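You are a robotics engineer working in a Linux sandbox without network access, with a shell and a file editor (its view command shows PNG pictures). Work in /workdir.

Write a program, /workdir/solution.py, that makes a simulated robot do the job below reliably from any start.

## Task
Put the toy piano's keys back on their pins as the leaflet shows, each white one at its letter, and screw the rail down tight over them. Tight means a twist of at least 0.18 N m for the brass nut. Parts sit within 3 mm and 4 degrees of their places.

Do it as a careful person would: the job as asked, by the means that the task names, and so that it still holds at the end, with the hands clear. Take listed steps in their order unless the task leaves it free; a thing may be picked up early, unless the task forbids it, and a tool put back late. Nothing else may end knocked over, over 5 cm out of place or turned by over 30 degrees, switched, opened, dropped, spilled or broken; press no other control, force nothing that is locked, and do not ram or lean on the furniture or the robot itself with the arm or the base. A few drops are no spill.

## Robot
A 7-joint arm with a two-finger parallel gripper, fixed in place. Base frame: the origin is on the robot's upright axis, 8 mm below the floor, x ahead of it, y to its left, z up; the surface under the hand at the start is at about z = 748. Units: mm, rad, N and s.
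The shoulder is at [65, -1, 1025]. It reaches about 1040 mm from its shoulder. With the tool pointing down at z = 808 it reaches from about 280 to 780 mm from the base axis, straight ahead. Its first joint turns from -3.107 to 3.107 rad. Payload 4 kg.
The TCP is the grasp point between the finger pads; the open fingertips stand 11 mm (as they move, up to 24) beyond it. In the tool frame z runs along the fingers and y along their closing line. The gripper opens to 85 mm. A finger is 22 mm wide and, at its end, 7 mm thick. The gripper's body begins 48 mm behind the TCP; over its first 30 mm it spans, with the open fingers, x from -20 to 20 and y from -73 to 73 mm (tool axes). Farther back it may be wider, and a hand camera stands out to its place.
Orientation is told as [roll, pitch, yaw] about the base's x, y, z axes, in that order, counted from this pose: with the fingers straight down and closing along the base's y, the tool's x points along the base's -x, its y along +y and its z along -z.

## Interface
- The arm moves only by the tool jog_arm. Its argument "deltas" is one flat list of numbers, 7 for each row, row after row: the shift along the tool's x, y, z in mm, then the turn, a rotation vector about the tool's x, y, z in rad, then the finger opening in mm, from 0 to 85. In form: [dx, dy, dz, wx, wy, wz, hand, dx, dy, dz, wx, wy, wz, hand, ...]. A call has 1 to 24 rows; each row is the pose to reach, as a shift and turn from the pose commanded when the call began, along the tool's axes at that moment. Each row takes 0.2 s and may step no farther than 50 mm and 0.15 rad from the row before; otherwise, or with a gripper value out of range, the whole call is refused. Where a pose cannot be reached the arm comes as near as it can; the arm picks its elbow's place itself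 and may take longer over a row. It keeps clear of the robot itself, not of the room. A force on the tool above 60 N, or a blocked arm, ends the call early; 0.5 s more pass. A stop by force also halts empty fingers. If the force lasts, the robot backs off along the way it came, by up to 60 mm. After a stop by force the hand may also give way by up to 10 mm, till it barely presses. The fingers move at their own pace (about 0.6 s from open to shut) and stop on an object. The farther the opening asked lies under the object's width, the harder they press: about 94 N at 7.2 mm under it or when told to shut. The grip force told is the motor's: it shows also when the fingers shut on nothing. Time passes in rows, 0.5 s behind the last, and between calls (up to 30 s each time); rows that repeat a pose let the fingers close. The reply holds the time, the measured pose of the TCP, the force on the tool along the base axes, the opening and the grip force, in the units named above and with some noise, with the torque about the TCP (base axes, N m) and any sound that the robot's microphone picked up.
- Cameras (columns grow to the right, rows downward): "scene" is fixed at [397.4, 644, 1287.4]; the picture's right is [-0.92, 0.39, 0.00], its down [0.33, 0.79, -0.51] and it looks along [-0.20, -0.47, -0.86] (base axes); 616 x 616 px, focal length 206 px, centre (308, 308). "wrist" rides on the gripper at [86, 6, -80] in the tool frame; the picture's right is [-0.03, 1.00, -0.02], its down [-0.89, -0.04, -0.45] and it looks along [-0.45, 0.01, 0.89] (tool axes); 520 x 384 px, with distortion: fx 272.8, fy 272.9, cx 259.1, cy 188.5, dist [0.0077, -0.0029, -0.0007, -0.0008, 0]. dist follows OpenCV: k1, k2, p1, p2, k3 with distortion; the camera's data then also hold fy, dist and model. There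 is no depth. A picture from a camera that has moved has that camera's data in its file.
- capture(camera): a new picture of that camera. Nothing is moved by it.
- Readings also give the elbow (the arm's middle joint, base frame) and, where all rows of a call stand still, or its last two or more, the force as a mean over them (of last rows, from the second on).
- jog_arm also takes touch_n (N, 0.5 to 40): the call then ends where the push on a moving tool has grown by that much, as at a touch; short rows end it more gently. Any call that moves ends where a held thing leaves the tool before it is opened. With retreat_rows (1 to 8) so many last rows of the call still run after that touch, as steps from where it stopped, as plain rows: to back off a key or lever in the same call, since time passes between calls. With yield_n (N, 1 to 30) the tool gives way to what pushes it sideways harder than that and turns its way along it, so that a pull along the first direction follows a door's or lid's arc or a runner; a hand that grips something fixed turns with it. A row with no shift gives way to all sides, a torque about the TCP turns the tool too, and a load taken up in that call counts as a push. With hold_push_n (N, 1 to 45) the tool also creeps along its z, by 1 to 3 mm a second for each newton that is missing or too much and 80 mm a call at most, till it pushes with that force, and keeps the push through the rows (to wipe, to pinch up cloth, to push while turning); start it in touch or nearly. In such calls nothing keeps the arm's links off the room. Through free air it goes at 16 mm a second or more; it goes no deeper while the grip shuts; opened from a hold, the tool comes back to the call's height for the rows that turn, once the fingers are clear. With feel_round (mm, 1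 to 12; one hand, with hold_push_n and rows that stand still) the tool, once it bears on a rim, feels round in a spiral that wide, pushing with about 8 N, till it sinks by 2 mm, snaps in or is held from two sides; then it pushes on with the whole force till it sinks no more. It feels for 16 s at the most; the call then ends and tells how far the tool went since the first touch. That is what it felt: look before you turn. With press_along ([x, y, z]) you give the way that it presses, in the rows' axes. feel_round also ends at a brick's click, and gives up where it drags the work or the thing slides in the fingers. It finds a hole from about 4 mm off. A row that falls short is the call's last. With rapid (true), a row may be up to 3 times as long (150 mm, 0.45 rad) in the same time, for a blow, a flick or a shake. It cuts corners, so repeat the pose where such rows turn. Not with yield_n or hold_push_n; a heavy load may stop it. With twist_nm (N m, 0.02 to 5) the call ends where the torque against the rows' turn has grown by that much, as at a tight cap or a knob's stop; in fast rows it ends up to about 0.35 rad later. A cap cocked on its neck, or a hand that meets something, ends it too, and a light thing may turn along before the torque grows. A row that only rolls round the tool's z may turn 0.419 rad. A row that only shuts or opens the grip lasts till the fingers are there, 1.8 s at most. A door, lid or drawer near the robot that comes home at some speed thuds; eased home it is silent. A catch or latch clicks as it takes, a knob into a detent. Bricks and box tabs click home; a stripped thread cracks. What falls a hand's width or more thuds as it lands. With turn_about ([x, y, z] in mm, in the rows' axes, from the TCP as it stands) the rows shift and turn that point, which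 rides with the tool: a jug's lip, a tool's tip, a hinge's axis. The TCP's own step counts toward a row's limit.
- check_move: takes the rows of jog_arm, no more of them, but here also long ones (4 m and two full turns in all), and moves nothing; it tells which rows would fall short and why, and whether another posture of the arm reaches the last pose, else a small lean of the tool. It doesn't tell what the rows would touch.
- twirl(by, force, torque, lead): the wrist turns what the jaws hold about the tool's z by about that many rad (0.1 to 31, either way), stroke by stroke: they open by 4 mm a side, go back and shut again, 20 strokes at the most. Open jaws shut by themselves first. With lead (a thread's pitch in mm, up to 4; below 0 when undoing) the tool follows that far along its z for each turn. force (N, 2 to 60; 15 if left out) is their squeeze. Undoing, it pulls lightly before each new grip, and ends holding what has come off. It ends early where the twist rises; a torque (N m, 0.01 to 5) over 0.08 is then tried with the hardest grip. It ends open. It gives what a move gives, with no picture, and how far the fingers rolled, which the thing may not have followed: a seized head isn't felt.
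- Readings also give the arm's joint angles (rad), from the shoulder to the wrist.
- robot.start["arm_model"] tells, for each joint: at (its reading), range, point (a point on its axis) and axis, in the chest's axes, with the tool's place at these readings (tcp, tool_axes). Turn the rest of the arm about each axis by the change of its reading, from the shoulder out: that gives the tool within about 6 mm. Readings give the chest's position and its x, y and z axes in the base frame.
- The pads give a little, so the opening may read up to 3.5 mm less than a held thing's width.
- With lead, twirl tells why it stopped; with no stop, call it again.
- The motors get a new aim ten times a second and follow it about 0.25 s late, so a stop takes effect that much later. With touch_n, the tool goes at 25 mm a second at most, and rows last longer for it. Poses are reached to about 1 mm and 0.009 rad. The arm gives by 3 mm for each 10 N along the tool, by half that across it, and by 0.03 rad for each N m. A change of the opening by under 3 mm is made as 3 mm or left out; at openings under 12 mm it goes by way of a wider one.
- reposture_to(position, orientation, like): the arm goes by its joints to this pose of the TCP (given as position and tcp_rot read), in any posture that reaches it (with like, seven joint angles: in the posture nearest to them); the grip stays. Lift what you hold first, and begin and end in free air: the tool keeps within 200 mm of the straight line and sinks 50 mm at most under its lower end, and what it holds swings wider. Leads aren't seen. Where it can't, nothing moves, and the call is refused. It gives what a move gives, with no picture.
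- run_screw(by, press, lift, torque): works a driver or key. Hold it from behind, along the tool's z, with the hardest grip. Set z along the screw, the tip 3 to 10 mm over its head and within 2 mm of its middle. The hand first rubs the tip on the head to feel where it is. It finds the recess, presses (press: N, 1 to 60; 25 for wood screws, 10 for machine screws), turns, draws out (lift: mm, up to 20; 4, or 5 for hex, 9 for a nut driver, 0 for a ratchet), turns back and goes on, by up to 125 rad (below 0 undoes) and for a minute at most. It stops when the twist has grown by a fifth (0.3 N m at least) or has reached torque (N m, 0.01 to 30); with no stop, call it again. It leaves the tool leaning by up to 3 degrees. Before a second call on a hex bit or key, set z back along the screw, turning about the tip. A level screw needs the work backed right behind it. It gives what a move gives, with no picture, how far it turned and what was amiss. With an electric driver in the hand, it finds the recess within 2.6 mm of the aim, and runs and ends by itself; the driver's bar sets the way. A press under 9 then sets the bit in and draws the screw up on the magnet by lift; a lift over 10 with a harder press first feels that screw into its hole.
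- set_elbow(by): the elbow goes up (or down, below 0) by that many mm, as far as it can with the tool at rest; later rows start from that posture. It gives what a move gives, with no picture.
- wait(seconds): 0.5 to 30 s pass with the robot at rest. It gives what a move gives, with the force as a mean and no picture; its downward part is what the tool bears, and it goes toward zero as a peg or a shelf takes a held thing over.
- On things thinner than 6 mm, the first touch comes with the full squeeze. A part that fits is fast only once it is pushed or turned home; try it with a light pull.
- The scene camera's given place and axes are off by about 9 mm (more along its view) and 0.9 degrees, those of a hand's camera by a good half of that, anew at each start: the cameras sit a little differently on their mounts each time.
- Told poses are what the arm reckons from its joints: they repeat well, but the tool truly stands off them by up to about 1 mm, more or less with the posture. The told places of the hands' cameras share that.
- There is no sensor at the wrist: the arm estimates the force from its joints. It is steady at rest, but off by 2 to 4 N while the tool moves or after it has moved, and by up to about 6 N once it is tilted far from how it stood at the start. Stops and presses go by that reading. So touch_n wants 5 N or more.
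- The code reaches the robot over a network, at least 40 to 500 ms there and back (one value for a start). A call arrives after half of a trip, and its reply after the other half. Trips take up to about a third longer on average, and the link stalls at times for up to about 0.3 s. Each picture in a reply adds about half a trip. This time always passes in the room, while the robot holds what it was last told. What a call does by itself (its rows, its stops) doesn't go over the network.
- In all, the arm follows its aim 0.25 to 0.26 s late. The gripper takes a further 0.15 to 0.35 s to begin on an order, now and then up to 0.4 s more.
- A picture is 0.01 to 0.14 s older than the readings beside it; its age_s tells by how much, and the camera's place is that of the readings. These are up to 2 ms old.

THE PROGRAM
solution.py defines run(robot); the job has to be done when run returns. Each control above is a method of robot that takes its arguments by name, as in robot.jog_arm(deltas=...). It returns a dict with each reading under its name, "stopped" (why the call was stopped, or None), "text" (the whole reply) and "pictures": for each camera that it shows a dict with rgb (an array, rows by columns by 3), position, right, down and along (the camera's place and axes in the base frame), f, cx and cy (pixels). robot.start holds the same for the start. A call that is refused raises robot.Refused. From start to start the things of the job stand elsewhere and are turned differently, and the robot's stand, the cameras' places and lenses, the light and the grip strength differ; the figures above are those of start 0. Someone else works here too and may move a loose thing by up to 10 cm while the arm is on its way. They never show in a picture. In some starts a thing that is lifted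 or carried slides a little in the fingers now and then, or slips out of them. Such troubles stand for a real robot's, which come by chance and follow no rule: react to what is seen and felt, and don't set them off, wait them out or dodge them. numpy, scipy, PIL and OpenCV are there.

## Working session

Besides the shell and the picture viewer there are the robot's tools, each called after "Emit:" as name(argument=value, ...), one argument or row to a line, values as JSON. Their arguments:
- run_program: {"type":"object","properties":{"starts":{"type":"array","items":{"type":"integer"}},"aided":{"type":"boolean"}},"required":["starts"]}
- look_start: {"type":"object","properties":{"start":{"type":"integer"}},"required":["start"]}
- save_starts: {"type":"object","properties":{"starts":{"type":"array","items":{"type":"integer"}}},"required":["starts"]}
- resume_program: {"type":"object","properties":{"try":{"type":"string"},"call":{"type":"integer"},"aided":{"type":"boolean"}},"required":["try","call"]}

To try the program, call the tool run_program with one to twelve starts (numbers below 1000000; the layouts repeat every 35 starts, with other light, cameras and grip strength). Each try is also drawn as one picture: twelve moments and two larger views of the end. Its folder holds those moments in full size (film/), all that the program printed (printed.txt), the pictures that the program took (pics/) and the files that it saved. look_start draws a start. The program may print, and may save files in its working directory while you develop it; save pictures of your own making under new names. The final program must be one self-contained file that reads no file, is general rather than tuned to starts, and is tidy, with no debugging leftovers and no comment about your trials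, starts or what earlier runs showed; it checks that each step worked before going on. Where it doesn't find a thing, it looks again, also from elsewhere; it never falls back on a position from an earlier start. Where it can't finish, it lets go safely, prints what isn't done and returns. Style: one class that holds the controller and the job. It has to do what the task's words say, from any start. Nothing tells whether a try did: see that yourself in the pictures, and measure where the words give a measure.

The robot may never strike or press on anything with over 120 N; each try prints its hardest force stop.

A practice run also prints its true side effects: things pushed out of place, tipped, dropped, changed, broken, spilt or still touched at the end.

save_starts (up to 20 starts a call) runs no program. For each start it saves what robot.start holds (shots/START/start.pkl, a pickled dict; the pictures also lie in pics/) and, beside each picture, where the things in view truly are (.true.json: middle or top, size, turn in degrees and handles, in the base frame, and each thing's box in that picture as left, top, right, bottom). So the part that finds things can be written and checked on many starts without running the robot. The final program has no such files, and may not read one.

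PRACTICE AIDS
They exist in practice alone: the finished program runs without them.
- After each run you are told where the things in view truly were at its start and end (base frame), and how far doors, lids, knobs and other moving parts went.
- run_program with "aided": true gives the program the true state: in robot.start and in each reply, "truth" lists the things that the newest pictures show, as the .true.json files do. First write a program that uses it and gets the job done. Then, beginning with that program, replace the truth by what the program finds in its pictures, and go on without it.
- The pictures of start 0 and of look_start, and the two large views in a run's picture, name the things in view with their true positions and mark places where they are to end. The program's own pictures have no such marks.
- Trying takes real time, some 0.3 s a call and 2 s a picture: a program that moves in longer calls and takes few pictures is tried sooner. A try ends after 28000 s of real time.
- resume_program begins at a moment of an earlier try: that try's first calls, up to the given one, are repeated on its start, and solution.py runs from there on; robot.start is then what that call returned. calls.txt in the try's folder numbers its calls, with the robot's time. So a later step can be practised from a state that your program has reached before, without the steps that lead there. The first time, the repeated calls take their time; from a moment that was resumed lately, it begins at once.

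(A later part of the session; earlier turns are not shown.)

View /workdir/tmp/last186.png

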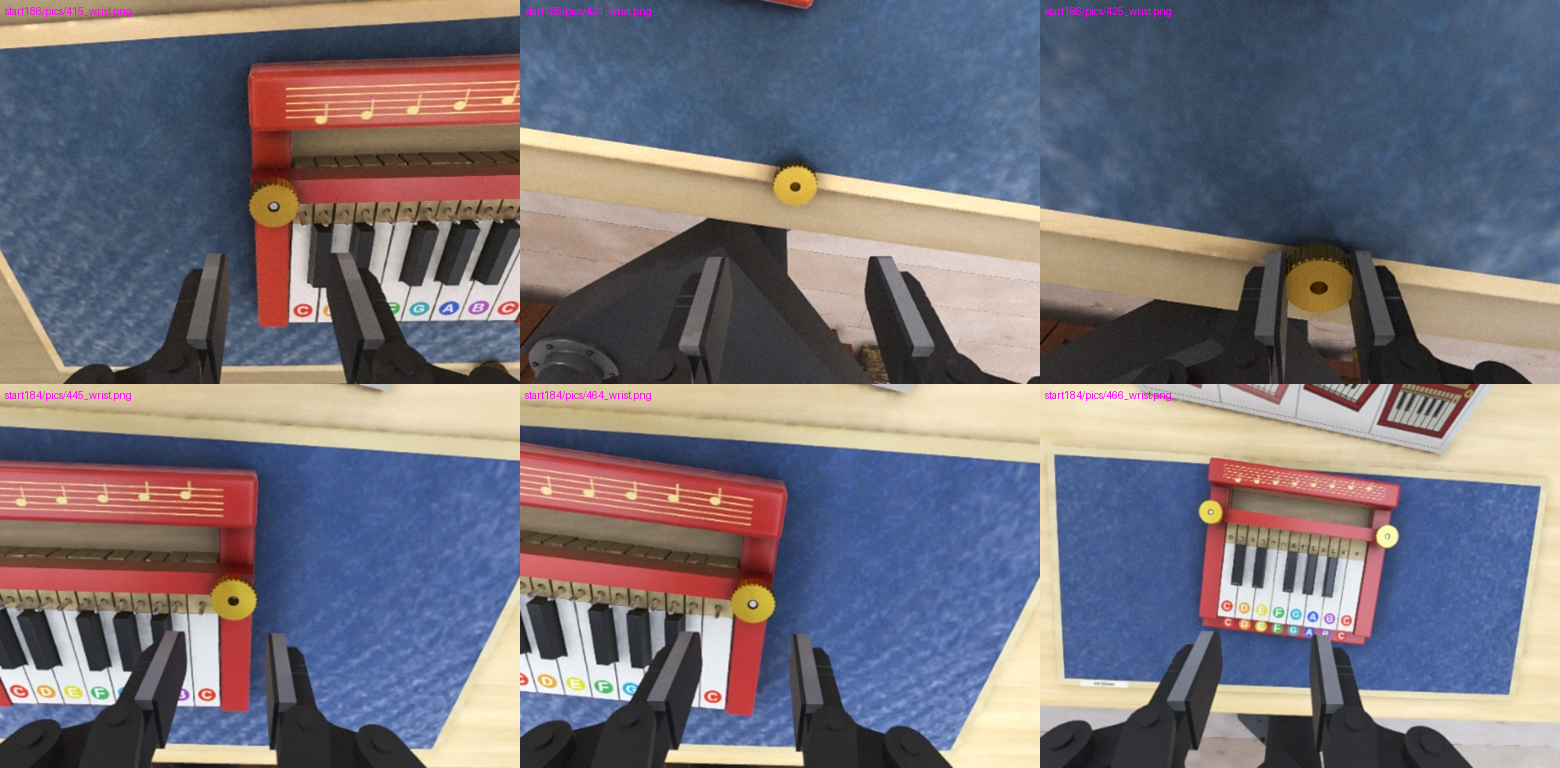

